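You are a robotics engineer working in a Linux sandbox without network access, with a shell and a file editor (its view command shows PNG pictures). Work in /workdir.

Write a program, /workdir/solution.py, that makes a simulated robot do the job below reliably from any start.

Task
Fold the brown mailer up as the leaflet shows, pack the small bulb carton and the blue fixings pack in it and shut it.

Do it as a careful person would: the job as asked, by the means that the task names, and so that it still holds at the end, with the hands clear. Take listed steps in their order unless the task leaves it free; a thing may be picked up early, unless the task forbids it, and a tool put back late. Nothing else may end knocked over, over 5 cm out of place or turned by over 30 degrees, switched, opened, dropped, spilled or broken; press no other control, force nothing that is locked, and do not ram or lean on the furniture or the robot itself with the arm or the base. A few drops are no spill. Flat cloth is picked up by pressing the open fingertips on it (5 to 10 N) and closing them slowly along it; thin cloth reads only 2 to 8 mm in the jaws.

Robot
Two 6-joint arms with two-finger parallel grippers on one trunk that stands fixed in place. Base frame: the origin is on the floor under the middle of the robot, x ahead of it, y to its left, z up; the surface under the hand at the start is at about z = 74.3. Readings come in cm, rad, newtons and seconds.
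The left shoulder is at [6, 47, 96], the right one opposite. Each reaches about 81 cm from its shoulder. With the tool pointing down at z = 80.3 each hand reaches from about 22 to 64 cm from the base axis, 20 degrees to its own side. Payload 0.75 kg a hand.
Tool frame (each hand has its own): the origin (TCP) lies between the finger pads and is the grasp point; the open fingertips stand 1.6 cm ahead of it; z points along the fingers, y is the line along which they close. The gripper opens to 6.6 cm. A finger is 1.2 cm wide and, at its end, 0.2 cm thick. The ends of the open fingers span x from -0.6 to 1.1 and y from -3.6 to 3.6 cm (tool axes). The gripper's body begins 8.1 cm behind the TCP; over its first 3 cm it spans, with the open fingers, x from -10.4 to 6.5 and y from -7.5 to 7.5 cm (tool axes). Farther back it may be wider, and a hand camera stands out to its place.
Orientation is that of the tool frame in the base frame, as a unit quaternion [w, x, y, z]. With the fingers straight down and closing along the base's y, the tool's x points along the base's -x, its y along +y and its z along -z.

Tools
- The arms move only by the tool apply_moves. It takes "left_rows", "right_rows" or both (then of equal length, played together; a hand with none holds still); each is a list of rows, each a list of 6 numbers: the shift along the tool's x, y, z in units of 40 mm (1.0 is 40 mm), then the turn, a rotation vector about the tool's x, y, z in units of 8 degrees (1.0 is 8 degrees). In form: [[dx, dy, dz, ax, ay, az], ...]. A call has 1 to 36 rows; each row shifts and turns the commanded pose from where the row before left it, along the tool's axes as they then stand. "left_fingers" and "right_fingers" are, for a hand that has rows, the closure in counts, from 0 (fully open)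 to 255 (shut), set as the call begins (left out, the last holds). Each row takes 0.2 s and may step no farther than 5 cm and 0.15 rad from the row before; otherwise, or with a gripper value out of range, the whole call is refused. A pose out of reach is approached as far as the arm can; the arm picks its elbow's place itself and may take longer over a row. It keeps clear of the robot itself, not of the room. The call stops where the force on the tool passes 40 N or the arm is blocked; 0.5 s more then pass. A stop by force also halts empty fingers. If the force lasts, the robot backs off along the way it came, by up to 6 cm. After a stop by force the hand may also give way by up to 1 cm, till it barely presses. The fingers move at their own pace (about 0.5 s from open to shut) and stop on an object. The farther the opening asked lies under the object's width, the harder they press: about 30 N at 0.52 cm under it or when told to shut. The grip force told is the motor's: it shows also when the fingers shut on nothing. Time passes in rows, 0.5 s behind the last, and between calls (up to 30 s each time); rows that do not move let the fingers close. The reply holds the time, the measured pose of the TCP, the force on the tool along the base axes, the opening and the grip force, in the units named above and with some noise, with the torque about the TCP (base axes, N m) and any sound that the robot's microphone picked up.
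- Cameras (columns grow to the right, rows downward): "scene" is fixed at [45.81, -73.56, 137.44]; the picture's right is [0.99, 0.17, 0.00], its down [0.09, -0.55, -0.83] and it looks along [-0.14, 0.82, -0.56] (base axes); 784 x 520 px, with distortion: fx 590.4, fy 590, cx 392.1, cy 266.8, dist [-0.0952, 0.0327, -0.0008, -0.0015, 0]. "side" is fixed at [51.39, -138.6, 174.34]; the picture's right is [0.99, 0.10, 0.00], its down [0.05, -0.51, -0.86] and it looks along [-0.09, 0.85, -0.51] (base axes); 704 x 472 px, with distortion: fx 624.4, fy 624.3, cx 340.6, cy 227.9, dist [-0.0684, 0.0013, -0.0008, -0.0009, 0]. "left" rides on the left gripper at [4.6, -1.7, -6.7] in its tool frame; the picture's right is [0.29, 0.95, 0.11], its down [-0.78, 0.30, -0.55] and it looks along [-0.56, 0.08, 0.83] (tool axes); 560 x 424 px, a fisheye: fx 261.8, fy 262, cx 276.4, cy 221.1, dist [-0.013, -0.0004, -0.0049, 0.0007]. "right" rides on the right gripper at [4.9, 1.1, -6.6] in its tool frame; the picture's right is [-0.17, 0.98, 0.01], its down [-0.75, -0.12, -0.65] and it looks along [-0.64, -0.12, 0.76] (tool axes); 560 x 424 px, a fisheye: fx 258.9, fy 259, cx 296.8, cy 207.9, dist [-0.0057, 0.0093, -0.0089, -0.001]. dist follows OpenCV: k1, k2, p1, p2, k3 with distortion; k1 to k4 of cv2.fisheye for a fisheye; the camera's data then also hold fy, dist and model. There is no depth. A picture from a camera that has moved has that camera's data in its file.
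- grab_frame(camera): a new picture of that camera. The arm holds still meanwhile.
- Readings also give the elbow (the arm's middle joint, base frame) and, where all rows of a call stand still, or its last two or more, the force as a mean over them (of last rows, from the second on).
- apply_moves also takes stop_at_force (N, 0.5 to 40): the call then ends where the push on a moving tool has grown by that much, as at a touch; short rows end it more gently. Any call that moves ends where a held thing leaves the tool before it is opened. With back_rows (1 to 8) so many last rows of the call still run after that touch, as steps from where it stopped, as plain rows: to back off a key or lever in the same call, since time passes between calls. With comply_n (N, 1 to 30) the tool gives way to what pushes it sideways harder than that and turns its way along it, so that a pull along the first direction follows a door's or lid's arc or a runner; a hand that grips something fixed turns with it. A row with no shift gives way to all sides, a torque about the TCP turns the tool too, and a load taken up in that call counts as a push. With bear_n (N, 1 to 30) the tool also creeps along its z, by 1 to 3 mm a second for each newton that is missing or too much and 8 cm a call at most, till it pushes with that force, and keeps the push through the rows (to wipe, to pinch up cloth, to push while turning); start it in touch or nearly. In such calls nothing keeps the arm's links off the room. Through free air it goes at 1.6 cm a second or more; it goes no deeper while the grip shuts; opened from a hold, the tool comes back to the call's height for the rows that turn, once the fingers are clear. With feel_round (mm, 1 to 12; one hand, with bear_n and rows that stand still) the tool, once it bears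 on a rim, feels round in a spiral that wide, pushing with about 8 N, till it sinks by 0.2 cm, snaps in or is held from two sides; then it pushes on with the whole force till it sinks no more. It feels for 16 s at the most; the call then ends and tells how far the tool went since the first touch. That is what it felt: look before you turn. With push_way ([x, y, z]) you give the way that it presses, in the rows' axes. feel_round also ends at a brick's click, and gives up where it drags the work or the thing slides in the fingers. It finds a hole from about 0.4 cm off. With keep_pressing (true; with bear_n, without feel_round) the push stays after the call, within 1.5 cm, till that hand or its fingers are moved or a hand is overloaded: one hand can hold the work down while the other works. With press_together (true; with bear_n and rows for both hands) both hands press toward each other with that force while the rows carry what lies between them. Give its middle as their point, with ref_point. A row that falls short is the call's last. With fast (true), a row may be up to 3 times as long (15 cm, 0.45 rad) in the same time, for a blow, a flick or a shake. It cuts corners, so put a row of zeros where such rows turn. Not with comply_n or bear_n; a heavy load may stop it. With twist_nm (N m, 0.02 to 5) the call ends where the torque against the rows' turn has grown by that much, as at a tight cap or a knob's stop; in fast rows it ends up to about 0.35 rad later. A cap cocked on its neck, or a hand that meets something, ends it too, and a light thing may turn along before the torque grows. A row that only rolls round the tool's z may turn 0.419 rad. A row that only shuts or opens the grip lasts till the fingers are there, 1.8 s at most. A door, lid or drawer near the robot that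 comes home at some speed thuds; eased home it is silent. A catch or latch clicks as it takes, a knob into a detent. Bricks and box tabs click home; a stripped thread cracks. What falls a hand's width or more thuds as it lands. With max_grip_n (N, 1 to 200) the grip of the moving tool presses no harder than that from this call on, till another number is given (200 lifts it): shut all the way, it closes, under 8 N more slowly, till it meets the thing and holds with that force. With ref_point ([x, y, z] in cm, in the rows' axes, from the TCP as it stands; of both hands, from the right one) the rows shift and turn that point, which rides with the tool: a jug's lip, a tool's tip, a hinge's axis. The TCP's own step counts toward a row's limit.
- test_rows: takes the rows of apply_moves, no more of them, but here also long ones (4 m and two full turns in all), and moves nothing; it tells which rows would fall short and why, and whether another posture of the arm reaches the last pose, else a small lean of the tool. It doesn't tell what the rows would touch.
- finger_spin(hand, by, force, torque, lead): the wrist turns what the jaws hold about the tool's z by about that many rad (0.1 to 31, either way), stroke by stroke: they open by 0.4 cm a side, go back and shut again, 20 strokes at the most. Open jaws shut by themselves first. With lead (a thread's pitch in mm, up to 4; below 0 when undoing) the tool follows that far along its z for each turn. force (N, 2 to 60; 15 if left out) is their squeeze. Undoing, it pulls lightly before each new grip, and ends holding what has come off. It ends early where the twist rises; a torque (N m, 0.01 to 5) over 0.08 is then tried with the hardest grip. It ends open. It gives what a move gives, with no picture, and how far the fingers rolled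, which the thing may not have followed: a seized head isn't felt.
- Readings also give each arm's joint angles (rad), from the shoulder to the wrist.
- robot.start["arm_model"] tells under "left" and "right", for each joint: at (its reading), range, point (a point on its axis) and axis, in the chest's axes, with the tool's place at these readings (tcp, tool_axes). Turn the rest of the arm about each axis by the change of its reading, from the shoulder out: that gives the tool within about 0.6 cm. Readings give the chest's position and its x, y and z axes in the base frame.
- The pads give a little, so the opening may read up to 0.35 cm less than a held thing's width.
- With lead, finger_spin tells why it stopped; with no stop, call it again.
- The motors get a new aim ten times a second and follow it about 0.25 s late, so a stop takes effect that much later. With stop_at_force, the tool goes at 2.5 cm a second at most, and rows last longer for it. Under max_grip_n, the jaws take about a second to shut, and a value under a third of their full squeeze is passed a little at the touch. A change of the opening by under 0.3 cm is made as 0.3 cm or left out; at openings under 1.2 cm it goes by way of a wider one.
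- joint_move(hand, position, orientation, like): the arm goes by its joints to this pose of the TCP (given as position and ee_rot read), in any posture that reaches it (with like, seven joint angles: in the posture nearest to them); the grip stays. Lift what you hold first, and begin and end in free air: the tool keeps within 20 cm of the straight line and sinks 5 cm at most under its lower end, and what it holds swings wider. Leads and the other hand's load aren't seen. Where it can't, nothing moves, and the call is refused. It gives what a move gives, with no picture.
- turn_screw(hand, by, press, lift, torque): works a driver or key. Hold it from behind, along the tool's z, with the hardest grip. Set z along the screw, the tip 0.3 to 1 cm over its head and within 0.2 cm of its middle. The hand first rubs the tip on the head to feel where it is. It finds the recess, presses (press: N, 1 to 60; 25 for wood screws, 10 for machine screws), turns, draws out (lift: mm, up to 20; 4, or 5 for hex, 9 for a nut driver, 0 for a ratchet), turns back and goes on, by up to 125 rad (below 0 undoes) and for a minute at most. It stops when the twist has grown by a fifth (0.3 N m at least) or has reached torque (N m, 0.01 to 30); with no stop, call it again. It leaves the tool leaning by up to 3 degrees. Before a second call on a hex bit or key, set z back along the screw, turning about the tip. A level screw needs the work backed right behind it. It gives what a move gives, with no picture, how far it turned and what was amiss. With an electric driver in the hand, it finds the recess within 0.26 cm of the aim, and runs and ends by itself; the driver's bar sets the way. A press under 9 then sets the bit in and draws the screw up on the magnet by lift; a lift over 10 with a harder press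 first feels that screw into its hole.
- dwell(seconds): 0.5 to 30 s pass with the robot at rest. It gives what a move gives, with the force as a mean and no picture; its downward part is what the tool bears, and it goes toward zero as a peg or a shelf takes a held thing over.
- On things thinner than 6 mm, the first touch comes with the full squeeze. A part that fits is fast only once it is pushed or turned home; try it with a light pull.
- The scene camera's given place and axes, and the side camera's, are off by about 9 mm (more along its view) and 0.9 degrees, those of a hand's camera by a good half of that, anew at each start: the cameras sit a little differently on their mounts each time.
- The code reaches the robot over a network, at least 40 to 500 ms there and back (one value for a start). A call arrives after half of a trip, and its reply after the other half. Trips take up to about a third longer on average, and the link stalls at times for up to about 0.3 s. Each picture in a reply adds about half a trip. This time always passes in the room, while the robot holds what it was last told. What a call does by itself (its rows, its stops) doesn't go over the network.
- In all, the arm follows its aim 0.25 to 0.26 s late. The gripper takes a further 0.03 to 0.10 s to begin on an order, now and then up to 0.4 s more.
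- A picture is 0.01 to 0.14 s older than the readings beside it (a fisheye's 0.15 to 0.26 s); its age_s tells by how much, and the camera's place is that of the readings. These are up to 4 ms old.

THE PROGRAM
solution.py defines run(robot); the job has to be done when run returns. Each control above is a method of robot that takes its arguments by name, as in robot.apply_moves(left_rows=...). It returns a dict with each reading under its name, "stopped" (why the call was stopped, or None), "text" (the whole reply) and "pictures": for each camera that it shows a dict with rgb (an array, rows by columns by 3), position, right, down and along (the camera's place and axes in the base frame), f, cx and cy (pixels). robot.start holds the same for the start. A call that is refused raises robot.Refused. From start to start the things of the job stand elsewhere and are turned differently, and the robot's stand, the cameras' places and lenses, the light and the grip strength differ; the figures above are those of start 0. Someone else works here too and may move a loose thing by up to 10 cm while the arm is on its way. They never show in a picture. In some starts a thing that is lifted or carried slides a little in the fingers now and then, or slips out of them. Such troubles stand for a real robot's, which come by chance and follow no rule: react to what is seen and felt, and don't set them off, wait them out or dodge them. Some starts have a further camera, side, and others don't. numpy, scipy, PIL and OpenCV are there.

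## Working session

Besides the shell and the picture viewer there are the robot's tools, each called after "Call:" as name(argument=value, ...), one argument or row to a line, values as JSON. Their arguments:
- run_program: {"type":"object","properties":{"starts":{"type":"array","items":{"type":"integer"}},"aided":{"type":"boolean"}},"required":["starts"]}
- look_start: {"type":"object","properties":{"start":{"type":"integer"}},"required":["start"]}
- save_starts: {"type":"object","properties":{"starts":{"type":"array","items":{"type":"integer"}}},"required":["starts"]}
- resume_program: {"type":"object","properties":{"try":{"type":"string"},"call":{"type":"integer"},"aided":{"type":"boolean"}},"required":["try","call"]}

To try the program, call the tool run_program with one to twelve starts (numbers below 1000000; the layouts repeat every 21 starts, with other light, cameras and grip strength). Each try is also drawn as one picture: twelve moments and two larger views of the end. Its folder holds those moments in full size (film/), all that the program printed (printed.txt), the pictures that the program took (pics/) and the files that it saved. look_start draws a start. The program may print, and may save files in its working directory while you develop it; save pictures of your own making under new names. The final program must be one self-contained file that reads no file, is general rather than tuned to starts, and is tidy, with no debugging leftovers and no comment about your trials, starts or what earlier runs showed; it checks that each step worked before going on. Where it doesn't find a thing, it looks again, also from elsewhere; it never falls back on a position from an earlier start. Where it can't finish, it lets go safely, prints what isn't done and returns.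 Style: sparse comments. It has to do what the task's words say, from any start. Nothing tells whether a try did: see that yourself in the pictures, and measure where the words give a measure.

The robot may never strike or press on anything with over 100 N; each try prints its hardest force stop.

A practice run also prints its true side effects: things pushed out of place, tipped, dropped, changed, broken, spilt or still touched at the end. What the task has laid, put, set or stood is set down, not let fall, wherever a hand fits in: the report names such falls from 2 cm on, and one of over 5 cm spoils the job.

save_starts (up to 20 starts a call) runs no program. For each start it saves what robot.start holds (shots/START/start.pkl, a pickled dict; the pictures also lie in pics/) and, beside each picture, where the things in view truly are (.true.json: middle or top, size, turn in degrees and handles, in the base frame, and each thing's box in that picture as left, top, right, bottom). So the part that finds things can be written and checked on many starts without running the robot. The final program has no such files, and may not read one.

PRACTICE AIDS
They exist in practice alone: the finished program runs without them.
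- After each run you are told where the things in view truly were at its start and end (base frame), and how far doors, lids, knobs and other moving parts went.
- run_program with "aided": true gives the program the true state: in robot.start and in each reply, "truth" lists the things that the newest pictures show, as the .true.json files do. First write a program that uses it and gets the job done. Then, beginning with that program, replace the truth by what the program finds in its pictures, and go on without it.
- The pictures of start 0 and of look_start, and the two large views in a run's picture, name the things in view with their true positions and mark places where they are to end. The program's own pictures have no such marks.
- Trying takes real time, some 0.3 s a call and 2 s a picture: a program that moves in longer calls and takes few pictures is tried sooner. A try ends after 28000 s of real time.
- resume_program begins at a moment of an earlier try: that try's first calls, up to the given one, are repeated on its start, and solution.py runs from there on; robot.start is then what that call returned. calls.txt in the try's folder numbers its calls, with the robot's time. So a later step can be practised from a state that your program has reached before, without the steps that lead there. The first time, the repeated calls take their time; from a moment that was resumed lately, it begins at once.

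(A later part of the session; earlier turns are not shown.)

```bash
cd /workdir && cat src/00_base.py src/20_model.py src/40_rig.py
```

```text
"""Fold the brown mailer, pack the bulb carton and the fixings pack, and shut it.

Lengths are in cm. The mailer's frame has its origin on the table under the middle of the
base, u towards the lid, v to the left. A hand's pose is that of the point between its
fingertips. Moves are written for the right side and mirrored for the left.
"""
import cv2
import numpy as np
from scipy.ndimage import map_coordinates
from scipy.optimize import least_squares
from scipy.spatial.distance import cdist
from scipy.spatial.transform import Rotation

X, Y, Z = np.eye(3)
SIDE = {"left": 1.0, "right": -1.0}
OTHER = {"left": "right", "right": "left"}
MIRROR = np.diag([1.0, -1.0, 1.0, 1.0])
rad, deg = np.radians, np.degrees


class Stuck(Exception):
    """A step that could not be done."""


def unit(v):
    v = np.asarray(v, float)
    return v / np.maximum(np.linalg.norm(v, axis=-1, keepdims=True), 1e-12)


def rotation(w):
    return cv2.Rodrigues(np.asarray(w, float))[0]


def turn_between(A, B):
    return Rotation.from_matrix(A[:3, :3].T @ B[:3, :3]).as_rotvec()


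def pose(R=None, p=(0, 0, 0)):
    T = np.eye(4)
    if R is not None:
        T[:3, :3] = R
    T[:3, 3] = p
    return T


def shifted(T, by):
    return pose(T[:3, :3], T[:3, 3] + by)


def inv(T):
    return pose(T[:3, :3].T, -T[:3, :3].T @ T[:3, 3])


def apply(T, points):
    return np.asarray(points, float) @ T[:3, :3].T + T[:3, 3]


def about(point, axis, angle):
    R = rotation(np.asarray(axis, float) * angle)
    return pose(R, np.asarray(point, float) - R @ point)


def flat_pose(x, y, z, yaw):
    return pose(rotation(Z * yaw), (x, y, z))


def levelled(T, z):
    return flat_pose(T[0, 3], T[1, 3], z, np.arctan2(T[1, 0], T[0, 0]))


def blend(A, B, t):
    return pose(A[:3, :3] @ rotation(t * turn_between(A, B)), (1 - t) * A[:3, 3] + t * B[:3, 3])


def axes_from(z, x):
    z = unit(z)
    x = unit(np.asarray(x, float) - np.dot(x, z) * z)
    return np.array([x, np.cross(z, x), z]).T


def tool(lean_u, lean_v, heading):
    """Axes of a tool that points down, its x at a heading, then tipped towards +u and +v."""
    h = rad(heading)
    return rotation(rad([lean_v, -lean_u, 0])) @ axes_from(-Z, (np.cos(h), np.sin(h), 0))


def sided(hand, T):
    return T if hand == "right" else MIRROR @ T @ MIRROR


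def between(keys, x):
    """The rest of a table's row, interpolated over its first column."""
    first, *others = np.array(keys, float).T
    return [np.interp(x, first, column) for column in others]
# The mailer

CARD = 0.3


def blank_panels():
    """name: (parent, point on the crease, crease axis, outline), as the blank lies flat."""
    def both(half):
        return half + [(u, -v) for u, v in half[::-1]]

    notch = [(-11.15 + 0.95 * np.sin(a), 0.95 * np.cos(a)) for a in rad([0, 35, 70])]
    tuck = [(26.83, 5.4), (26.7, 6.3), (26.1, 7.2), (25, 7.6), (21.71, 7.75)]
    ear = [(5.65, 8.99), (10.95, 8.99), (10.8, 11.3), (9.3, 13.75), (6.1, 13.75), (5.65, 13.2)]
    wing = [(11.4, 8.2), (20.85, 8.2), (19.25, 12.92), (15.85, 12.92), (13.9, 11.7), (13, 11.05),
            (12.1, 10), (11.55, 9)]
    outer = [(-5.55, 9.33), (5.55, 9.33), (5.55, 15.14), (-5.55, 15.14)]
    top = [(-5.15, 15.14), (5.15, 15.14), (5.15, 15.82), (-5.15, 15.82)]
    inner = [(-5.15, 15.82), (5.15, 15.82), (4.87, 21.25), (-4.87, 21.25)]
    panels = {
        "base": (None, None, None, both([(5.4, 9.33), (-5.4, 9.33)])),
        "front": ("base", (-5.4, 0), Y, both([(-5.4, 8.99), (-11.15, 8.99)] + notch)),
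        "back": ("base", (5.4, 0), -Y, both([(11.22, 8.99), (5.4, 8.99)])),
        "lid": ("back", (11.22, 0), -Y, both([(21.71, 8.2), (11.22, 8.2)])),
        "tuck": ("lid", (21.71, 0), -Y, both(tuck)),
    }
    for side, s in SIDE.items():
        for name, parent, outline in (
                ("back ear", "back", ear), ("front ear", "front", [(-u, v) for u, v in ear[::-1]]),
                ("wing", "lid", wing), ("outer", "base", outer),
                ("top", side + " outer", top), ("inner", side + " top", inner)):
            crease = (0, s * min(v for _, v in outline))
            panels[f"{side} {name}"] = (parent, crease, s * X, [(u, s * v) for u, v in outline][::int(s)])
    return panels


PANELS = blank_panels()
CREASES = list(PANELS)[1:]
OUTLINES = {name: np.array(panel[3], float) for name, panel in PANELS.items()}


def named(side, panel):
    return panel if panel in PANELS else f"{side} {panel}".replace("_", " ")


def fold(angles):
    """Pose of each panel in the mailer's frame, for crease angles in degrees."""
    frames = {"base": np.eye(4)}
    for name in CREASES:
        parent, point, axis, _ = PANELS[name]
        frames[name] = frames[parent] @ about([*point, CARD / 2], axis, rad(angles.get(name, 0.0)))
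    return frames


def depth_in(name, point):
    return cv2.pointPolygonTest(OUTLINES[name].astype(np.float32), (float(point[0]), float(point[1])), True)


def rim(name, pitch):
    """Points along a panel's outline, and the outward directions there."""
    points, normals = [], []
    for a, b in zip(OUTLINES[name], np.roll(OUTLINES[name], -1, 0)):
        count = int(np.linalg.norm(b - a) / pitch + 0.5)
        along = unit(b - a)
        points += [[*(a + (b - a) * (k + 0.5) / count), CARD / 2] for k in range(count)]
        normals += [[along[1], -along[0], 0]] * count
    return np.array(points), np.array(normals)


def face(name, pitch):
    low, high = OUTLINES[name].min(0), OUTLINES[name].max(0)
    us, vs = [np.linspace(a, b, int((b - a) / pitch) + 3)[1:-1] for a, b in zip(low, high)]
    return np.array([(u, v, CARD / 2) for u in us for v in vs if depth_in(name, (u, v)) > 0.2])


RIMS = {name: rim(name, 0.5) for name in PANELS}
SURFACE = {name: np.vstack([np.c_[outline, np.full(len(outline), CARD / 2)], rim(name, 0.8)[0], face(name, 1.6)])
           for name, outline in OUTLINES.items()}


def card_points(angles, skip=()):
    frames = fold(angles)
    return np.vstack([apply(frames[name], SURFACE[name]) for name in PANELS if name not in skip])
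# Moving

class Rig:
    """Both arms, what is known of the mailer, and moves that keep clear of it."""

    def __init__(self, robot):
        self.robot = robot
        self.arms = {hand: Arm(hand, robot.start) for hand in SIDE}
        for hand, arm in self.arms.items():
            arm.mount = inv(arm.pose) @ Picture(robot.start["pictures"][hand]).T
            arm.sent = pose(tool(0, 0, 180), apply(arm.pose, -TIP) + 0.65 * Z)
        self.M = flat_pose(35, 0, 74.3, 0)
        self.angles = dict.fromkeys(CREASES, 0.0)
        self.items = {}
        self.heard = ""

    def note(self, reply):
        for arm in self.arms.values():
            arm.read(reply)
        self.heard += reply["text"]

    def wait(self, seconds):
        self.note(self.robot.dwell(seconds=float(np.clip(seconds, 0.5, 30))))

    def look(self, hand):
        arm = self.arms[hand]
        picture = Picture(self.robot.grab_frame(camera=hand)["pictures"][hand])
        picture.T, picture.q = arm.pose @ arm.mount, arm.q
        if arm.palette:
            picture.balance(arm)
        return picture

    def play(self, tracks, grip=None, **options):
        """Sends one row for each (pose, push) of the tracks; False if the robot cut them short."""
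        for hand, width in (grip or {}).items():
            self.arms[hand].width = width
            options[hand + "_fingers"] = int(round(255 * (1 - np.clip(width / WIDE, 0, 1))))
        for first in range(0, max(map(len, tracks.values())), 36):
            rows = {hand + "_rows": [self.arms[hand].row(*point) for point in track[first:first + 36]]
                    for hand, track in tracks.items()}
            reply = self.robot.apply_moves(**rows, **options)
            self.note(reply)
            if reply["stopped"] or "out of reach" in reply["text"]:
                for hand, arm in self.arms.items():
                    held = arm.goal, arm.push
                    if hand in tracks or reply["stopped"]:
                        arm.resync(reply["stopped"])
                    if hand not in tracks and reply["stopped"] and held[1].any():
                        self.note(self.robot.apply_moves(**{hand + "_rows": [arm.row(*held)]}))
                return False
        return True

    def move(self, hand, path, push=(0, 0, 0), step=1.0, grip=None, **options):
        """Goes through the poses in straight lines while the push changes evenly to the one given."""
        arm = self.arms[hand]
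        poses = [arm.goal]
        for T in np.reshape(path, (-1, 4, 4)):
            last = poses[-1]
            count = int(max(np.linalg.norm(T[:3, 3] - last[:3, 3]) / step,
                            np.linalg.norm(turn_between(last, T)) / 0.1)) + 1
            poses += [blend(last, T, (k + 1) / count) for k in range(count)]
        poses += poses[-1:] * int(np.linalg.norm(np.subtract(push, arm.push)) / 4 + 2 - len(poses))
        pushes = np.linspace(arm.push, push, len(poses))
        return self.play({hand: list(zip(poses, pushes))[1:]}, None if grip is None else {hand: grip}, **options)

    def approach(self, hand, T, within=0.13):
        """Goes to T through free air, and again the same way for as long as the hand lands off it."""
        arm = self.arms[hand]
        path, origin = [T, T], arm.goal
        for _ in range(4):
            self.move(hand, path, step=0.6)
            if np.linalg.norm((arm.pose - T)[:3, 3] * (1, 1, 0.5)) < within:
                break
            arm.correct()
            path = [origin, origin, T, T]

    def sweep(self, routes, grip=None):
        """Moves hands along routes of joint angles."""
        tracks = {}
        for hand, route in routes.items():
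            route = [joints(hand, self.arms[hand].goal), *route]
            tracks[hand] = []
            for a, b in zip(route, route[1:]):
                way = [chain(hand, q)[0] for q in np.linspace(a, b, 9)]
                pace = max(max(np.linalg.norm(B[:3, 3] - A[:3, 3]) / 3, np.linalg.norm(turn_between(A, B)) / 0.13)
                           for A, B in zip(way, way[1:]))
                count = int(max(8 * pace, np.abs(b - a).max() / 0.2)) + 2
                tracks[hand] += [(chain(hand, q)[0], np.zeros(3)) for q in np.linspace(a, b, count)[1:]]
        length = max(map(len, tracks.values())) + 2
        return self.play({hand: track + track[-1:] * (length - len(track)) for hand, track in tracks.items()}, grip)

    def obstacles(self, hand):
        other = self.arms[OTHER[hand]]
        things = [apply(T, box_points(np.c_[-size, size] / 2)) for T, size in self.items.values()]
        return np.vstack([apply(self.M, card_points(self.angles)), *things,
                          hand_points(other.hand, other.pose, other.opening)])

    def clearance(self, hand, T, opening, obstacles):
        own = hand_points(hand, T, opening)
        return np.array([body_distance(hand, T, obstacles), finger_distance(T, opening, obstacles),
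                         box_distance(own, PLATFORM).min(), own[:, 2].min() - self.M[2, 3],
                         self.back_limit - own[:, 0].max()])

    def route(self, hand, T, margin=1.5):
        """A short list of joint angles that leads to T and keeps the hand clear of everything."""
        arm, obstacles = self.arms[hand], self.obstacles(hand)
        start, end = joints(hand, arm.goal), joints(hand, T)
        scale = np.array([55, 50, 35, 15, 22, 10])

        def room(q):
            return self.clearance(hand, chain(hand, q)[0], arm.opening, obstacles)

        ends = [(q, room(q)) for q in (start, end)]

        def free(a, b):
            count = int(np.linalg.norm((b - a) * scale) / 1.2) + 2
            for q in np.linspace(a, b, count)[np.argsort(np.arange(count) % 4, kind="stable")]:
                least = np.minimum(*[had - 0.15 + 0.1 * np.linalg.norm((q - e) * scale) for e, had in ends])
                if np.any(room(q) < np.minimum(least, margin)):
                    return False
            return True

        if free(start, end):
            return [end]
        random = np.random.default_rng(0)
        trees = [[[start]], [[end]]]
        for attempt in range(1500):
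            tree, facing = trees[attempt % 2], trees[1 - attempt % 2]
            branch = tree[random.integers(len(tree))]
            last = chain(hand, branch[-1])[0]
            away = random.uniform(0, 5) * Z - random.uniform(0, 5) * last[:3, 2] + random.normal(0, 2.5, 3)
            q = joints(hand, shifted(last, away))
            q[3:] += random.uniform(0, 0.6) * random.integers(2) * (facing[0][0] - q)[3:]
            if joint_room(q) < min(0, joint_room(branch[-1])) or not free(branch[-1], q):
                continue
            tree.append(branch + [q])
            nearest = min(facing, key=lambda way: np.linalg.norm((way[-1] - q) * scale) - 3 * len(way))
            if free(q, nearest[-1]):
                way = (tree[-1] + nearest[::-1])[::1 if attempt % 2 == 0 else -1]
                for k in range(len(way) - 2, 0, -1):
                    if free(way[k - 1], way[k + 1]):
                        del way[k]
                return way[1:]
        raise Stuck(f"the {hand} hand finds no clear way")

    def travel(self, hand, T, grip=None):
        arm = self.arms[hand]
        arm.trim = np.zeros(6)
        if grip is not None and abs(grip - arm.width) > 0.05:
            obstacles, here = self.obstacles(hand), arm.goal
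            for _ in range(7):
                if all(finger_distance(here, w, obstacles) > 1 for w in np.linspace(arm.opening, grip, 4)):
                    break
                here = shifted(here, -here[:3, 2])
            if here is not arm.goal:
                self.move(hand, here)
            self.move(hand, here, grip=grip)
        if not self.sweep({hand: self.route(hand, T)}):
            raise Stuck(f"the {hand} hand was stopped on its way")
        if np.linalg.norm((arm.pose - T)[:3, 3]) > 0.7:
            arm.resync()
            self.move(hand, [T, T])

    back_limit = 64.0
```

```bash
cd /workdir && cat src/10_arm.py src/30_vision.py src/33_items.py
```

```text
# Arms

UPPER_ARM, FOREARM, CRANK = 30.59, 30.0, 0.1956
TIP = np.array([0.36, 0.0, 1.6])
WRIST_TO_TIP = TIP + 20.0 * Z
JOINT_STIFFNESS = np.array([62.0, 240.0, 250.0, 100.0, 140.0, 12.0])
WIDE = 6.6
PLATFORM = np.array([(-40, 17), (-70, 70), (79.3, 83.3)], float)
BODY = np.array([[(-3.2, 1.6), (-7.5, 7.5), (-10.5, -7.2)],
                 [(-11, -3), (-2.3, 2.3), (-13.5, -8.5)],
                 [(2, 6.6), (-1.5, 3.2), (-9.3, -6.2)],
                 [(-3, 2.5), (-2.5, 2.5), (-23, -10)]]) - TIP[:, None]


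def shoulder(hand):
    return np.array([6.0, 47.0 * SIDE[hand], 96.0])


def chain(hand, q):
    """Hand pose, joint axes and points on those axes."""
    m = -SIDE[hand]
    R0 = rotation(Z * m * q[0])
    elbow = shoulder(hand) + R0 @ rotation(Y * (q[1] + CRANK)) @ Z * UPPER_ARM
    R1 = R0 @ rotation(Y * (q[1] + q[2]))
    wrist = elbow + R1[:, 2] * FOREARM
    R2 = R1 @ rotation(Z * m * q[3])
    R = R2 @ rotation(Y * q[4]) @ rotation(Z * m * q[5])
    axes = np.array([m * Z, R0[:, 1], R0[:, 1], m * R1[:, 2], R2[:, 1], m * R[:, 2]])
    points = np.array([shoulder(hand), shoulder(hand), elbow, wrist, wrist, wrist])
    return pose(R, wrist + R @ WRIST_TO_TIP), axes, points


def joints(hand, T):
    w = apply(T, -WRIST_TO_TIP) - shoulder(hand)
    d = np.clip(np.linalg.norm(w), 5.0, UPPER_ARM + FOREARM - 1e-3)
    waist = np.arctan2(w[1], w[0])
    lean = np.arctan2(np.hypot(w[0], w[1]), w[2])
    excess = UPPER_ARM ** 2 - FOREARM ** 2
    upper = lean - np.arccos((d * d + excess) / (2 * UPPER_ARM * d)) - CRANK
    fore = lean + np.arccos((d * d - excess) / (2 * FOREARM * d))
    R = (rotation(Z * waist) @ rotation(Y * fore)).T @ T[:3, :3]
    m = -SIDE[hand]
    return np.array([m * waist, upper, fore - upper, m * np.arctan2(R[1, 2], R[0, 2]),
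                     np.arccos(np.clip(R[2, 2], -1, 1)), m * np.arctan2(R[2, 1], -R[2, 0])])


def joint_room(q):
    """Least distance in rad from a joint's end, a straight elbow or a straight wrist."""
    return min(1.15 - q[1], q[2] - 0.55, 2.75 - q[2], 2.9 - abs(q[3]), q[4] - 0.2, 2.0 - q[4],
               2.92 - abs(q[5]))


def finger_section(back):
    """Extent (x from, x to, y from, y to) of a finger, so far behind its tip."""
    return (np.interp(back, [0, 3, 6.6], [-0.5, -1.55, -3.4]),
            np.interp(back, [0, 3, 4.7, 6.6], [0.5, 1.1, 1.45, 2.0]),
            np.interp(back, [0, 3, 8.8], [0, 0.28, 1.1]),
            np.interp(back, [0, 3, 5, 6.7], [0.2, 1.45, 2.2, 2.6]))


def finger_points(opening, pitch=0.5):
    back = np.arange(0, 8.8, pitch)
    x0, x1, y0, y1 = finger_section(back)
    return np.vstack([np.c_[x, s * (opening / 2 + y), -back]
                      for s in (1, -1) for x in (x0, x1) for y in (y0, y1)])


def box_points(box):
    grid = np.stack(np.meshgrid(*[np.linspace(a, b, int((b - a) / 2) + 2) for a, b in box]), -1)
    grid = grid.reshape(-1, 3)
    return grid[((grid == box[:, 0]) | (grid == box[:, 1])).sum(1) >= 2]


BODY_POINTS = np.vstack([box_points(box) for box in BODY])


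def hand_points(hand, T, opening):
    return apply(T, np.vstack([BODY_POINTS * [1, -SIDE[hand], 1], finger_points(opening, 1.5)]))


def outside(excess):
    return np.linalg.norm(np.maximum(excess, 0), axis=-1) + np.minimum(excess.max(-1), 0)


def box_distance(points, box):
    return outside(np.maximum(box[..., 0] - points, points - box[..., 1]))


def body_distance(hand, T, points):
    local = apply(inv(T), points) * [1, -SIDE[hand], 1]
    return box_distance(local[:, None], BODY).min()


def finger_distance(T, opening, points):
    x, y, z = apply(inv(T), points).T
    y = np.abs(y) - opening / 2
    x0, x1, y0, y1 = finger_section(-z)
    return outside(np.c_[np.maximum(x0 - x, x - x1) * 0.95, np.maximum(y0 - y, (y - y1) * 0.92),
                         np.maximum(z, -z - 8.8)]).min()


class Arm:
    """One arm: its calibration, and the rows that make its soft joints follow a path."""

    def __init__(self, hand, reply):
        self.hand = hand
        self.offset = np.zeros(6)
        self.drag = np.zeros(6)
        self.trim = np.zeros(6)
        self.read(reply)
        self.width = self.opening
        self.mount = self.palette = None
        self.resync()

    def read(self, reply):
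        self.q = np.delete(np.asarray(reply[self.hand + "_joint angles"], float), 2)
        self.opening = reply[self.hand + "_opening"]
        self.felt = np.asarray(reply[self.hand + "_contact_force"], float)

    @property
    def pose(self):
        return chain(self.hand, self.q + self.offset)[0]

    def resync(self, stopped=False):
        self.goal, self.push = self.pose, np.zeros(3)
        self.sent = chain(self.hand, self.q)[0] @ pose(None, -TIP) if stopped else self.command(self.goal, self.push)

    def command(self, T, push):
        """The TCP pose to ask for so that the hand rests at T and pushes with that force."""
        q = joints(self.hand, T)
        _, axes, points = chain(self.hand, q)
        reach = 0.6 * np.sin(q[1] + 0.2) + 0.4 * np.sin(q[1] + q[2]) - 0.75
        sag = np.array([0, 17 + 28 * reach, 6, 0, 0, 0]) / 1000
        friction = np.array([2, 13 + 12 * reach, 7.5, 3, 4, 3]) / 1000
        strain = np.cross(axes, T[:3, 3] - points) @ push / 100 / JOINT_STIFFNESS
        aim = q - self.offset - sag + self.drag * friction + strain + self.trim
        return chain(self.hand, aim)[0] @ pose(None, -TIP)

    def correct(self, most=0.02):
        """Learns from where the arm came to rest."""
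        miss = joints(self.hand, self.goal) - self.offset - self.q
        self.trim = np.clip(self.trim + 0.85 * miss, -most, most)

    def row(self, T, push):
        moved = joints(self.hand, T) - joints(self.hand, self.goal)
        self.drag = np.clip(self.drag + moved / 0.005, -1, 1)
        self.goal, self.push = T, push
        aim = self.command(T, push)
        shift, turn = apply(inv(self.sent), aim[:3, 3]), turn_between(self.sent, aim)
        part = 1 / max(1.0, np.linalg.norm(shift) / 4.9, np.linalg.norm(turn) / 0.148)
        self.sent = self.sent @ pose(rotation(turn * part), shift * part)
        return [float(v) for v in np.r_[shift / 4, turn / rad(8)] * part]
# Seeing

GROUND = np.stack(np.meshgrid(np.arange(-10, 90, 0.5), np.arange(-70, 70, 0.5), [0], indexing="ij"), -1)[:, :, 0]


class Picture:
    """A hand camera's picture. Once balanced, its tint is -0.25 on the table and 0.25 on the card."""

    def __init__(self, data):
        self.rgb = cv2.GaussianBlur(np.asarray(data["rgb"], np.float32), (0, 0), 0.7) + 4
        self.chroma = np.log(self.rgb[..., ::2] / self.rgb[..., 1:2])
        self.light = self.rgb.max(2)
        u, _, vt = np.linalg.svd(np.array([data["right"], data["down"], data["along"]], float).T)
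        self.T = pose(u @ vt, data["position"])
        self.f = np.array([data["f"], data.get("fy", data["f"])], float)
        self.c = np.array([data["cx"], data["cy"]], float)
        self.k = np.asarray(data["dist"], float)
        self.q = self.tint = self.blue = self.cool = self.blind = self.dark = None

    def balance(self, arm):
        table, card, light, corners = arm.palette
        blind = corners.astype(np.uint8)
        for finger in self.project(finger_points(arm.opening), arm.mount).reshape(2, 4, -1, 2):
            for k in range(16):
                cv2.fillConvexPoly(blind, cv2.convexHull(finger[:, k:k + 2].reshape(-1, 2).astype(np.int32)), 1)
        self.blind = grown(blind, 7)
        share = (self.chroma[..., 0] - table[0]) / (card - table)[0]
        self.tint = share / 2 - 0.25
        self.blue = self.chroma[..., 1] - table[1] - np.clip(share, 0, 1.5) * (card - table)[1]
        self.cool = (self.chroma - table) @ (-1, 1)
        self.dark = self.light < 0.36 * light

    def covered(self, M, angles):
        """The pixels that show the mailer."""
        mask = np.zeros(self.light.shape, np.uint8)
        for name, T in fold(angles).items():
            cv2.fillPoly(mask, [self.project(apply(M @ T, RIMS[name][0])).astype(np.int32)], 1)
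        return mask

    def stretch(self, angle):
        s, k = np.minimum(angle * angle, 1.7), self.k
        return 1 + s * (k[0] + s * (k[1] + s * (k[2] + s * k[3])))

    def project(self, points, T=None):
        local = apply(inv(self.T if T is None else T), points)
        r = np.maximum(np.hypot(local[..., 0], local[..., 1]), 1e-9)
        angle = np.arctan2(r, local[..., 2])
        return local[..., :2] * (angle * self.stretch(angle) / r)[..., None] * self.f + self.c

    def rays(self, px):
        flat = (px - self.c) / self.f
        angle = seen = np.linalg.norm(flat, axis=-1, keepdims=True)
        for _ in range(4):
            angle = seen / self.stretch(angle)
        return np.concatenate([unit(flat) * np.sin(angle), np.cos(angle)], -1) @ self.T[:3, :3].T

    def meet(self, rays, height):
        """Where rays from the camera come down to a height."""
        return self.T[:2, 3] + rays[:, :2] * (height - self.T[2, 3]) / np.minimum(rays[:, 2:], -0.01)


def sample(image, px):
    return map_coordinates(image, [px[..., 1], px[..., 0]], order=1, cval=0)


def learn_palette(pictures, height):
    """One camera's colours of the table and the card, their brightness, and the pixels that never see."""
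    near = GROUND[(abs(GROUND[..., 0] - 39) < 11) & (abs(GROUND[..., 1]) < 32)] + height * Z
    values = np.vstack([np.transpose([sample(image, p.project(near)) for image in (*cv2.split(p.chroma), p.light)])
                        for p in pictures])
    values = values[values[:, 2] > 70]
    cut = np.percentile(values[:, 0], [15, 85]).mean()
    for _ in range(5):
        table, card = np.median(values[values[:, 0] < cut], 0), np.median(values[values[:, 0] >= cut], 0)
        cut = (table + card)[0] / 2
    return table[:2], card[:2], table[2], np.max([p.light for p in pictures], 0) < 0.4 * table[2]


def grown(mask, by):
    disc = cv2.getStructuringElement(cv2.MORPH_ELLIPSE, (2 * abs(by) + 1,) * 2)
    return (cv2.dilate if by > 0 else cv2.erode)(mask.astype(np.uint8), disc) > 0


def nudged(T, x):
    return T @ pose(rotation(x[:3]), x[3:])


def crossing(profiles):
    """Where each profile passes from its first value to its last, in samples."""
    left = (profiles - profiles[:, -1:]) / (profiles[:, :1] - profiles[:, -1:] + 1e-6)
    return np.clip(left, 0, 1).sum(1) - 0.5


def search_lines(picture, T, points, along, reach):
    px = picture.project(points, T)
    d = picture.project(points + 0.02 * along, T) - px
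    normals = unit(np.c_[-d[:, 1], d[:, 0]])
    steps = np.arange(-reach - 4, reach + 4.1, 0.5)
    return px[:, None] + normals[:, None] * steps[None, :, None], normals, steps


def best_steps(lines, normals, values, score, least):
    """Sub-pixel place of the best scoring step on each search line."""
    k, i = score.argmax(1), np.arange(len(score))
    fine = 0.5 * crossing(values[i[:, None], k[:, None] + np.arange(3, 14)])
    return lines[i, k + 3] + normals * fine[:, None], normals, score[i, k] > least


def finger_edges(picture, T, points, along, reach):
    lines, normals, _ = search_lines(picture, T, points, along, reach)
    light = sample(picture.light, lines)
    score = (light[:, 10:-6] - light[:, 6:-10]) / (light[:, 4:-12] + 15)
    return best_steps(lines, normals, light, score, 0.15)


def table_edges(picture, T, points, along, reach):
    """Edges from brown card to green table."""
    lines, normals, steps = search_lines(picture, T, points, along, reach)
    tint, light = sample(picture.tint, lines), sample(picture.light, lines)
    inner, outer = tint[:, :-16], tint[:, 16:]
    ok = (inner > 0.03) & (outer < 0) & (inner - outer > 0.27) & (light[:, :-16] > 60)
    ok &= light[:, 16:] > 0.45 * light[:, :-16]
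    score = (tint[:, 6:-10] - tint[:, 10:-6]) * ok * (1 - 0.3 * np.abs(steps[8:-8]) / reach)
    return best_steps(lines, normals, tint, score, 0.07)


def fit_camera(picture, T, points, along, find_edges, reaches, spread):
    """The camera pose that lays known edges on the picture, its information and its support."""
    x, information, support = np.zeros(6), np.zeros((6, 6)), 0
    for reach in reaches:
        px, normals, ok = find_edges(picture, nudged(T, x), points, along, reach)

        def misfit(y):
            return np.r_[((picture.project(points, nudged(T, y)) - px) * normals).sum(1)[ok], y / spread]

        fit = least_squares(misfit, x, loss="cauchy", f_scale=reach / 4, x_scale=spread, max_nfev=12)
        x, information = fit.x, fit.jac[:-6].T @ fit.jac[:-6]
        support = (np.abs(fit.fun[:-6]) < 1).sum()
    return nudged(T, x), information, support


def finger_outline(opening):
    corners = np.array([(1.11, 1.45, -3), (0.49, 0.18, 0), (0.49, 0, 0), (-0.49, 0, 0), (-1.53, 0.28, -3)])
    points, along = [], []
    for s in (1, -1):
        c = (corners + Y * opening / 2) * [1, s, 1]
        for a, b, count in ((c[0], c[1], 14), (c[2], c[3], 6), (c[3], c[4], 14)):
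            points += [a + (b - a) * t for t in np.linspace(0, 1, count + 2)[1:-1]]
            along += [s * unit(b - a)] * count
    return np.array(points), np.array(along)


def blank_outline():
    edge = [(p, d) for name in PANELS for p, d in zip(*RIMS[name])
            if all(depth_in(other, p + 0.6 * d) < -0.35 for other in PANELS)
            and not (abs(p[1]) > 21.2 and 1.6 < abs(p[0]) < 4.05)]
    return np.array([p for p, _ in edge]), np.array([d for _, d in edge])


BLANK_EDGE, BLANK_OUT = blank_outline()


def camera_over_blank(picture, T, reaches):
    """The camera's pose in the frame of the flat blank, from a guess at it."""
    facing = ((T[:3, 3] - BLANK_EDGE) * BLANK_OUT).sum(1) > 0
    points = BLANK_EDGE + np.outer(np.where(facing, -0.5, 0.5) * CARD, Z)
    return fit_camera(picture, T, points, np.cross(Z, BLANK_OUT), table_edges, reaches,
                      np.repeat([0.03, 0.7], 3))


def find_blank(pictures, height):
    """Rough pose of the flat blank, by matching its shape to the brown seen on the table."""
    brown = np.zeros(GROUND.shape[:2], np.float32)
    for picture in pictures:
        px = picture.project(GROUND + height * Z)
        tint, light = sample(picture.tint, px), sample(picture.light, px)
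        brown += (light > 70) * (((tint > 0.07) & (tint < 0.55)) * 1.0 - (tint < -0.05))
    best = (-np.inf, None)
    for yaw in rad(np.arange(-180, 180, 3)):
        shape = np.zeros((129, 129), np.float32)
        for outline in OUTLINES.values():
            corners = (outline @ rotation(Z * yaw)[:2, :2].T)[:, ::-1] * 2 + 64
            cv2.fillPoly(shape, [np.round(corners).astype(np.int32)], 1.0)
        shape = 2 * shape - cv2.dilate(shape, np.ones((13, 13), np.uint8))
        _, score, _, (j, i) = cv2.minMaxLoc(cv2.matchTemplate(brown, shape, cv2.TM_CCORR))
        if score > best[0]:
            best = (score, flat_pose(*GROUND[i + 64, j + 64, :2], height, yaw))
    return best[1]


def calibrate(arms, pictures, M):
    """Joint offsets, camera mounts and the blank's pose, from views of the flat blank."""
    mount_spread = np.repeat([0.006, 0.5], 3)
    given = {hand: arm.mount for hand, arm in arms.items()}

    def weight(information, floor):
        spread = np.linalg.inv(information + 1e-3 * np.eye(6)) * 0.5 + np.diag(np.repeat(floor, 3) ** 2)
        return np.linalg.cholesky(np.linalg.inv(spread)).T

    def error(seen, T):
        return seen[1] @ np.r_[turn_between(seen[0], T), apply(inv(seen[0]), T[:3, 3])]

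    def adopt(x):
        for (hand, arm), part in zip(arms.items(), x[4:].reshape(-1, 12)):
            arm.offset, arm.mount = 0.03 * part[:6], nudged(given[hand], part[6:] * mount_spread)
        return M @ flat_pose(*x[:3], 0.05 * x[3])

    def camera(arm, picture):
        return chain(arm.hand, picture.q + arm.offset)[0] @ arm.mount

    def misfit(x):
        back = inv(adopt(x))
        return np.concatenate([x[4:], *[error(seen, arms[hand].mount) for hand, seen in mounts.items()],
                               *[error(seen, back @ camera(arm, picture)) for arm, picture, seen in views]])

    mounts = {}
    for hand, arm in arms.items():
        fits = [fit_camera(picture, arm.mount, *finger_outline(arm.opening), finger_edges,
                           (30, 20, 10, 5, 3), mount_spread) for picture in pictures[hand]]
        fits = sorted(fits, key=lambda fit: -fit[2])[:5]
        middle = np.median([fit[0][:3, 3] for fit in fits], 0)
        T, information, _ = min(fits, key=lambda fit: np.linalg.norm(fit[0][:3, 3] - middle))
        mounts[hand] = (T, weight(information, [0.004, 0.02]))
    x, views = np.zeros(4 + 12 * len(arms)), []
    for reaches in ((30, 30, 20, 12, 8, 5, 3), (15, 8, 5, 3), (5, 3)):
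        x = least_squares(misfit, x, loss="soft_l1", f_scale=2.0, max_nfev=30).x
        back, views = inv(adopt(x)), []
        for hand, arm in arms.items():
            for picture in pictures[hand]:
                T, information, support = camera_over_blank(picture, back @ camera(arm, picture), reaches)
                if support >= 40:
                    views.append((arm, picture, (T, weight(information, [0.002, 0.05]))))
    fit = least_squares(misfit, x, loss="soft_l1", f_scale=2.0, max_nfev=30)
    found = adopt(fit.x)
    for hand, arm in arms.items():
        for picture in pictures[hand]:
            picture.T = camera(arm, picture)
    enough = all(sum(view[0] is arm for view in views) >= 4 for arm in arms.values())
    return found, enough and np.median(np.abs(fit.fun)) < 2
# The things to pack

CARTON, PACK = "small bulb carton", "blue fixings pack"
SIZES = {CARTON: np.array([7.2, 3.2, 3.2]), PACK: np.array([6.6, 4.2, 1.8])}
CORNERS = np.array([(x, y, z) for x in (-0.5, 0.5) for y in (-0.5, 0.5) for z in (-0.5, 0.5)])
COMPASS = np.array([np.cos(rad(np.arange(0, 360, 10))), np.sin(rad(np.arange(0, 360, 10)))])


def fit_block(picture, rays, size, floor):
    """Misfit, pose and size of a block on the floor whose outline these rays graze."""
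    outline = picture.meet(rays, floor + size[2])
    reach = (outline @ COMPASS).max(0)

    def block(x):
        sides = size * (1 + 0.05 * np.r_[x[3:], x[3:].mean()])
        return flat_pose(x[0], x[1], floor + sides[2] / 2, x[2]), sides

    def misfit(x):
        T, sides = block(x)
        corners = picture.meet(apply(T, CORNERS * sides) - picture.T[:3, 3], floor + size[2])
        return np.r_[(corners @ COMPASS).max(0) - reach, 0.25 * x[3:]]

    fits = [least_squares(misfit, [*outline.mean(0), yaw, 0, 0], max_nfev=15) for yaw in rad([0, 60, 120])]
    fit = min(fits, key=lambda fit: fit.cost)
    return np.sqrt(np.mean(fit.fun ** 2)), *block(fit.x)


def sightings(picture, name, floor, mailer):
    """(misfit, pose, size) for each patch of the picture that looks like the named thing."""
    odd = (abs(picture.blue) > 0.11) | (picture.tint > np.where(grown(mailer, 8), 0.55, -0.1)) | picture.dark
    odd = grown(grown(grown(odd & ~picture.blind, 2), -5), 3)
    count, labels = cv2.connectedComponents(odd.astype(np.uint8))
    for patch in (labels == k for k in range(1, count)):
        if (np.percentile(picture.cool[patch], [5, 95]).sum() > 0) != (name == PACK) or picture.dark[patch].mean() > 0.6:
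            continue
        rays = picture.rays(cv2.convexHull(cv2.findNonZero(patch.astype(np.uint8)))[:, 0])
        if rays[:, 2].max() < -0.35:
            fits = [fit_block(picture, rays, SIZES[name][order], floor) for order in ([0, 1, 2], [0, 2, 1], [1, 2, 0])]
            yield min(((misfit + 0.06 * k, T, size) for k, (misfit, T, size) in enumerate(fits)), key=lambda fit: fit[0])


def table_room(pictures, M, items):
    """How far each ground point is from the table's edge and from things that are not part of the job."""
    free = np.zeros(GROUND.shape[:2], np.uint8)
    for picture in pictures:
        green = (abs(picture.tint + 0.27) < 0.15) & (abs(picture.blue) < 0.11) & ~picture.dark & ~picture.blind
        free |= sample(grown(green, -1).astype(np.float32), picture.project(GROUND + M[2, 3] * Z)) > 0.5
    for outline in OUTLINES.values():
        corners = (outline @ M[:2, :2].T + M[:2, 3] - GROUND[0, 0, :2]) * 2
        cv2.fillPoly(free, [np.round(corners[:, ::-1]).astype(np.int32)], 1)
    for T, size in items.values():
        free |= np.all(abs(apply(inv(T), GROUND)[..., :2]) < size[:2] / 2 + 1, -1)
    return cv2.distanceTransform(grown(grown(free, 4), -4).astype(np.uint8), cv2.DIST_L2, 5) / 2


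def room_at(room, points):
    return sample(room, (points[..., :2] - GROUND[0, 0, :2])[..., ::-1] * 2)
```

```bash
cd /workdir && cat dev/h.py dev/mk dev/o dev/ed.py dev/show.py dev/build; ls runs | tail -15; ls runs/050_start8
```

```text
"""Dev harness: logging robot, truth, marks for resume, dry run."""
import sys,os,pickle,copy,contextlib,glob,time,traceback
sys.path.insert(0,'/workdir/dev')
import util as U
import lib
from lib import *
np.set_printoptions(precision=2,suppress=True,linewidth=200)
NAME={'':'base','front wall':'front','back wall':'back','lid':'lid','tuck flap':'tuck'}
SHORT={'front':'F','back':'B','lid':'L','tuck':'T'}
for s in SIDE:
    for a,b,c in (('front ear','front ear','fe'),('back ear','back ear','be'),('outer wall','outer','o'),('wall top','top','t'),('inner wall','inner','i'),('lid wing','wing','w')):
        NAME[s+' '+a]=s+' '+b; SHORT[s+' '+b]=s[0]+c
def yaw(M): return np.arctan2(M[1,0],M[0,0])
class Spy:
    def __init__(s,robot):
        s.r=robot; s.start=robot.start if 'left' in robot.start.get('pictures',{}) else {**robot.start,'pictures':U.start(0)['pictures']}; s.Refused=robot.Refused; s.n=0; s.log=[]; s.ang=dict.fromkeys(CREASES,0.); s.Mt=None; s.G=np.eye(4); s.T={}; s.marks={}; s.tag=''; s.said={}; s.t=0; s.tilt=0; s.verbose=None; s.take(robot.start); s.rig=None
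    def take(s,r):
        s.t=r.get('time',s.t); fresh={t['name']:t for t in r.get('truth',[])}; s.T.update(fresh)
        s.fresh={NAME[n[13:]]:t for n,t in fresh.items() if n.startswith('brown mailer') and n[13:] in NAME}
        for n,t in s.fresh.items():
            if 'now' in t: s.ang[n]=t['now']
        F=fold(s.ang); A=[];B=[]
        def known(n): return n=='base' or n in s.fresh and known(PANELS[n][0])
        for k,n in NAME.items():
            if n in s.fresh and known(n): A.append(apply(F[n],[*U.CEN[k],.15])); B.append(s.fresh[n]['centre'])
        if len(A)>2:
            A=np.array(A);B=np.array(B);a=A-A.mean(0);b=B-B.mean(0)
            R=rotation(Z*np.arctan2((a[:,0]*b[:,1]-a[:,1]*b[:,0]).sum(),(a*b)[:,:2].sum())); s.Mt=pose(R,B.mean(0)-R@A.mean(0))
        if 'base' in s.fresh: s.tilt=s.fresh['base'].get('tilt',0)
    def __getattr__(s,name):
        if name.startswith('__'): raise AttributeError
        def call(**k):
            r=getattr(s.r,name)(**k); s.n+=1; s.take(r)
            e=dict(kind=name,n=s.n,tag=s.tag,ang=dict(s.ang),fresh=set(s.fresh),Mt=s.Mt,G=s.G,tilt=s.tilt,state=s.state(),items={k:v for k,v in s.T.items() if k in('small bulb carton','blue fixings pack')})
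            if name=='grab_frame': e.update(cam=k['camera'],pic=r['pictures'][k['camera']],kind='pic',M=s.Mt,truth={},before=s.before,expect=s.expect)
            else:
                e.update(text=r['text'])
                extra=[l for l in r['text'].split('\n') if not l.startswith(('time','left_','right_','chest','left joints','right joints','stop'))]
                if extra or r.get('stopped'): print('   !',s.n,r.get('stopped'),[x.replace('out of reach, approached as far as the arm can','OOR') for x in extra])
            s.log.append(e)
            if s.verbose and name!='grab_frame': s.rig.note(r); s.say(name[:2],s.verbose)
            return r
        return call
    def state(s): return copy.deepcopy({k:v for k,v in vars(s.rig).items() if k not in ('robot','heard','room') and not callable(v)},{id(a.palette):a.palette for a in s.rig.arms.values()})
    def mark(s,name,quiet=False):
        s.marks[name]=dict(rig=s.state(),spy=copy.deepcopy({k:getattr(s,k) for k in ('n','ang','Mt','G','T')}))
        if not quiet: print(f'== {name} call {s.n} t{s.t:.0f}')
    def restore(s,run,name):
        m=pickle.load(open(U.rundir(run)+'/marks.pkl','rb'))[name]; vars(s.rig).update(m['rig']); vars(s).update(m['spy'])
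        for a in s.rig.arms.values(): vars(a).setdefault('trim',np.zeros(6))
    def gauge(s):
        if s.Mt is not None: s.G=s.rig.M@inv(s.Mt)
    def sync(s):
        if isinstance(s.r,Fake): return
        z=s.rig.M[2,3]; s.rig.M=s.G@s.Mt; s.rig.M[2,3]=z; s.rig.angles.update(s.ang)
    def pic(s,cam,tag=''):
        s.tag=tag; s.grab_frame(camera=cam); s.tag=''
    def say(s,tag,h=None):
        f=lambda v,k=1:','.join(f'{round(x,k)+0:.{k}f}' for x in v); t=f'{s.n} {tag}'
        if h: a=s.rig.arms[h]; t+=f" {h[0]} {f(apply(inv(s.rig.M),a.pose[:3,3]))} lag {f(10*(a.pose[:3,3]-a.goal[:3,3]),0)} F {f(a.felt,0)} g{a.opening:.2f}"
        if s.Mt is not None:
            D=inv(s.rig.M)@s.G@s.Mt; v=np.r_[D[:3,3],deg(yaw(D))/5]
            if np.abs(v-s.said.get('M',0)).max()>.12 or s.tilt: t+=f' dM {f(D[:3,3])},{deg(yaw(D)):.1f}'+(f' tilt{s.tilt}' if s.tilt else ''); s.said['M']=v
            for n in CREASES:
                if abs(s.ang[n]-s.said.get(n,0))>1: t+=f' {SHORT[n]}={s.ang[n]:.0f}'; s.said[n]=s.ang[n]
        print(t)
    def steps(s,hand,track,n,cams=(),tag='',**k):
        for i in range(0,len(track),n):
            ok=s.rig.play({hand:track[i:i+n]},**k)
            for c in cams: s.pic(c,f'{tag}{i+n}')
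            s.say(f'{tag}{i+n}',hand)
            if not ok: raise Stuck('stopped')
class Fake:
    Refused=Exception
    def __init__(s,S): s.start=U.start(S); s.start['truth']=list(U.truth(S).values()); s.t=0; s.env=[]
    def sync(s): pass
    def reply(s):
        r=dict(text='time',stopped=None,time=s.t)
        for h,a in s.spy.rig.arms.items(): r.update({h+'_joint angles':np.insert(joints(h,a.goal)-a.offset,2,0),h+'_opening':a.width or {'pry':5,'pick':3.7}.get(next((f.name for f in traceback.extract_stack()[::-1] if f.name in('pry','pick')),0),0),h+'_contact_force':[0,0,0]})
        return r
    def grab_frame(s,camera): return dict(pictures={camera:s.start['pictures'].get(camera,s.start['pictures']['scene'])})
    def dwell(s,seconds): s.t+=seconds; return s.reply()
    def apply_moves(s,**k):
        s.t+=.7+.2*len(k.get('left_rows') or k['right_rows']); rig=s.spy.rig; W={}
        for h,Ts in s.rows.items():
            a=rig.arms[h]; o=rig.arms[OTHER[h]]
            for T in Ts:
                P=hand_points(h,T,a.width); s.env.append((s.spy.n,P,rig.M.copy(),h,[f.name for f in traceback.extract_stack() if f.filename.endswith('lib.py') and f.name not in('until','move','play','fold_box','shut_box')])); O=hand_points(o.hand,o.goal,o.width)
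                for key,v,lim in (('joint',joint_room(joints(h,T)),0),('plat',box_distance(P,PLATFORM).min(),1),('table',apply(T,BODY_POINTS*[1,-SIDE[h],1])[:,2].min()-rig.M[2,3],1),('hands',min(body_distance(h,T,O),body_distance(o.hand,o.goal,P),finger_distance(T,a.width,O)) if len(s.rows)==1 else 9,1.4)):
                    if v<min(lim,W.get(h[0]+key,9)): W[h[0]+key]=round(float(v),2)
        s.rows={}
        if W: print(f'   warn {s.spy.n+1}: {W}',[f.name for f in traceback.extract_stack() if f.filename.endswith('lib.py')][-5:-1])
        return s.reply()
def launch(robot,main,cls=None):
    spy=Spy(robot); rig=spy.rig=(cls or getattr(lib,'Job',Rig))(spy)
    def observe(hand,**expect):
        tag=sys._getframe(1).f_code.co_name; spy.before=dict(rig.angles); spy.expect={named(hand,k):v for k,v in expect.items()}; rig.angles.update(spy.expect)
        spy.obs+=1; spy.tag=f'{spy.obs}:{tag}'; rig.views(hand); spy.tag=''; spy.say(tag); spy.sync(); spy.mark(tag+str(spy.n),True)
    own=rig.spot
    def spot(name,pics=()):
        if spy.dry and name in rig.items: return True
        t=spy.T[name]; T=spy.G@flat_pose(*t['centre'],rad(t['yaw']))
        ok=not spy.dry and own(name,pics)
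        if not spy.dry: print(spy.n,name[-4:],apply(inv(rig.M),T[:3,3]).round(1),t['yaw'],t['tilt'],*(('err',(rig.items[name][0]-T)[:3,3].round(1),round((deg(yaw(rig.items[name][0])-yaw(T))+90)%180-90),(rig.items[name][1]-t['size']).round(1)) if ok else ['MISSED']))
        if not ok and (spy.dry or spy.aid): rig.items[name]=T,np.array(t['size']); ok=True
        return ok
    spy.obs=0; spy.before={}; spy.expect={}; spy.aid=True; rig.spot=spot
    def dbg(hand,**ang):
        a=rig.arms[hand]; ang={(n if n in PANELS else hand+' '+n.replace('_',' ')):v for n,v in ang.items()}; tag=' '.join(f'{v:.0f}' for v in ang.values())
        if spy.dry: spy.reports and report(rig,hand,a.goal,{**rig.angles,**ang},a.width,tag)
        else: [spy.pic(c,'d'+tag) for c in spy.cam.replace('own',hand).split(',') if c]; spy.say('d'+tag,hand)
    spy.cam=''; spy.reports=False; rig.dbg=dbg
    if not hasattr(rig,'observe'): rig.observe=observe
    if isinstance(robot,Fake):
        lib.calibrate=lambda *a:(spy.Mt,True); lib.find_blank=lambda *a:spy.Mt; lib.table_room=lambda *a:np.full(GROUND.shape[:2],9.)
        robot.spy=spy; robot.rows={}; row=Arm.row
        def spyrow(a,T,p): robot.rows.setdefault(a.hand,[]).append(T); return row(a,T,p)
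        Arm.row=spyrow; spy.dry=True; main(rig,spy); print('calls',spy.n,'time',round(robot.t)); return
    spy.dry=False
    with open('out.txt','w',buffering=1) as f, contextlib.redirect_stdout(f):
        try: main(rig,spy)
        except Exception: print(traceback.format_exc()[-700:])
        finally: pickle.dump(spy.log,open('log.pkl','wb')); pickle.dump(spy.marks,open('marks.pkl','wb'))
def report(j,hand,T,ang,width,tag=''):
    q=joints(hand,T); F=fold(ang); o=j.arms[OTHER[hand]]; P=hand_points(hand,T,width); O=hand_points(o.hand,o.goal,o.width)
    C={n:apply(j.M@F[n],SURFACE[n]) for n in PANELS}
    b=min((body_distance(hand,T,c),n) for n,c in C.items())
    fp=apply(T,finger_points(width,.25)); f=[]
    for n,c in C.items():
        l=apply(inv(j.M@F[n]),fp); d=finger_distance(T,width,c)
        for p in l[np.abs(l[:,2]-.15)<d]:
            if depth_in(n,p)>0: d=min(d,abs(p[2]-.15))
        f.append((d-.15,n))
    hands=min(body_distance(hand,T,O),body_distance(o.hand,o.goal,P),finger_distance(T,width,O),finger_distance(o.goal,o.width,P))
    print(f"{tag} q345 {q[3]:.1f} {q[4]:.2f} {q[5]:.1f} room {joint_room(q):.2f} hands {hands:.1f} plat {box_distance(P,PLATFORM).min():.1f} tab {apply(T,BODY_POINTS*[1,-SIDE[hand],1])[:,2].min()-j.M[2,3]:.1f}/{fp[:,2].min()-j.M[2,3]:.1f} xmax {P[:,0].max():.0f} body {SHORT.get(b[1],'b')} {b[0]:.1f} fing",' '.join(f"{SHORT.get(n,'b')} {d:.1f}" for d,n in sorted(f) if d<.8))
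def check(j,hand,crease,lead,keys,width=WIDE):
    for k in keys:
        T=j.stroke(hand,crease,lead,[(0,*k[1:])])[0][0]; report(j,hand,T,{**j.angles,crease.format(hand):k[1]},width,str(k[1]))
def picture(e):
    arm=e['state']['arms'][e['cam']]; p=Picture(e['pic']); p.T,p.q=arm.pose@arm.mount,arm.q
    if arm.palette: p.balance(arm)
    return p
#!/bin/bash
{ echo "import sys; sys.path.insert(0,'/workdir/dev')
from h import *
def run(robot): launch(robot,main)"; cat; } > /workdir/solution.py
/workdir/dev/dry $1
#!/bin/bash
# dev/o [first tag] : log of the last run from the first line that matches
cd /workdir
n=${RUN:-$(ls runs | tail -1 | cut -d_ -f1)}
for d in runs/${n}_*; do echo "== $d"; sed -n "/${1:-.}/,\$p" $d/out.txt | grep -v '^ \+\(File\|~\|try\|raise\|\^\)\|^Traceback' | tr -s ' ' | cut -c1-200 | ${F:-cat}; done
import re
class F:
    def __init__(s,p): s.p='/workdir/src/'+p+'.py'; s.s=open(s.p).read()
    def rep(s,a,b):
        assert s.s.count(a)>=1,a
        s.s=s.s.replace(a,b); s.save()
    def method(s,name,new):
        m=re.search(r'    def '+name+r'\(self.*?(?=\n    def |\n    @|\n\n\n|\Z)',s.s,re.S)
        s.s=s.s[:m.start()]+new.strip('\n')+('' if s.s[m.end():].startswith('\n\n') else '\n')+s.s[m.end():]; s.save()
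    def func(s,name,new):
        m=re.search(r'^def '+name+r'\(.*?(?=\n\n\n|\n\Z)',s.s,re.S|re.M); s.s=s.s[:m.start()]+new.strip('\n')+s.s[m.end():]; s.save()
    def add(s,t): s.s+=t; s.save()
    def save(s): open(s.p,'w').write(s.s)
from util import *
import argparse
a=argparse.ArgumentParser(); a.add_argument('run'); a.add_argument('-c',default=''); a.add_argument('-t',default=''); a.add_argument('-n',type=int,default=3); a.add_argument('-w',type=int,default=560); a.add_argument('-s',default=':'); a.add_argument('-z',type=float,default=0)
a=a.parse_args()
L=[e for e in load(a.run) if e['kind']=='pic' and (not a.c or e['cam'] in a.c.split(',')) and any(t in e['tag'] for t in a.t.split(','))]
L=eval('L['+a.s+']') if ':' in a.s else [L[int(i)] for i in a.s.split(',')]
ims=[]
for e in L:
    p=Picture(e['pic']); im=p.rgb
    if a.z and e['cam'] in('scene','side'):
        c=np.array(e['M'][:3,3] if e.get('M') is not None else e['truth'].get('brown mailer',{'centre':[36,0,74]})['centre'])+[2,0,5]
        x,y=p.project(c); r=a.z*p.f[0]/np.linalg.norm(c-p.T[:3,3]); k=a.w/(2*r)
        im=cv2.warpAffine(im,np.array([[k,0,a.w/2-k*x],[0,k,a.w*.378-k*y]]),(a.w,int(a.w*.757)),flags=cv2.INTER_CUBIC)
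    im=cv2.resize(im,(a.w,int(a.w*im.shape[0]/im.shape[1])),interpolation=cv2.INTER_AREA if a.w<im.shape[1] else cv2.INTER_CUBIC)
    im=(255*(im/255.)**0.8).astype(np.uint8)
    ims.append(label(im,f"{e['n']} {e['cam']} {e['tag']}"))
save('a',grid(ims,a.n)); print(len(ims))
#!/bin/bash
cd /workdir; python3 - <<'P'
import glob
open('/workdir/dev/lib.py','w').write('\n\n'.join(open(f).read() for f in sorted(glob.glob('/workdir/src/*.py'))))
P
042_start6
043_start6
044_start6
045_start6
046_start6
047_start6
048_start8
049_start0
049_start10
049_start11
049_start8
050_start0
050_start10
050_start11
050_start8
calls.txt
film
film.png
log.pkl
marks.pkl
out.txt
pics
printed.txt
room.npy
solution.py
```

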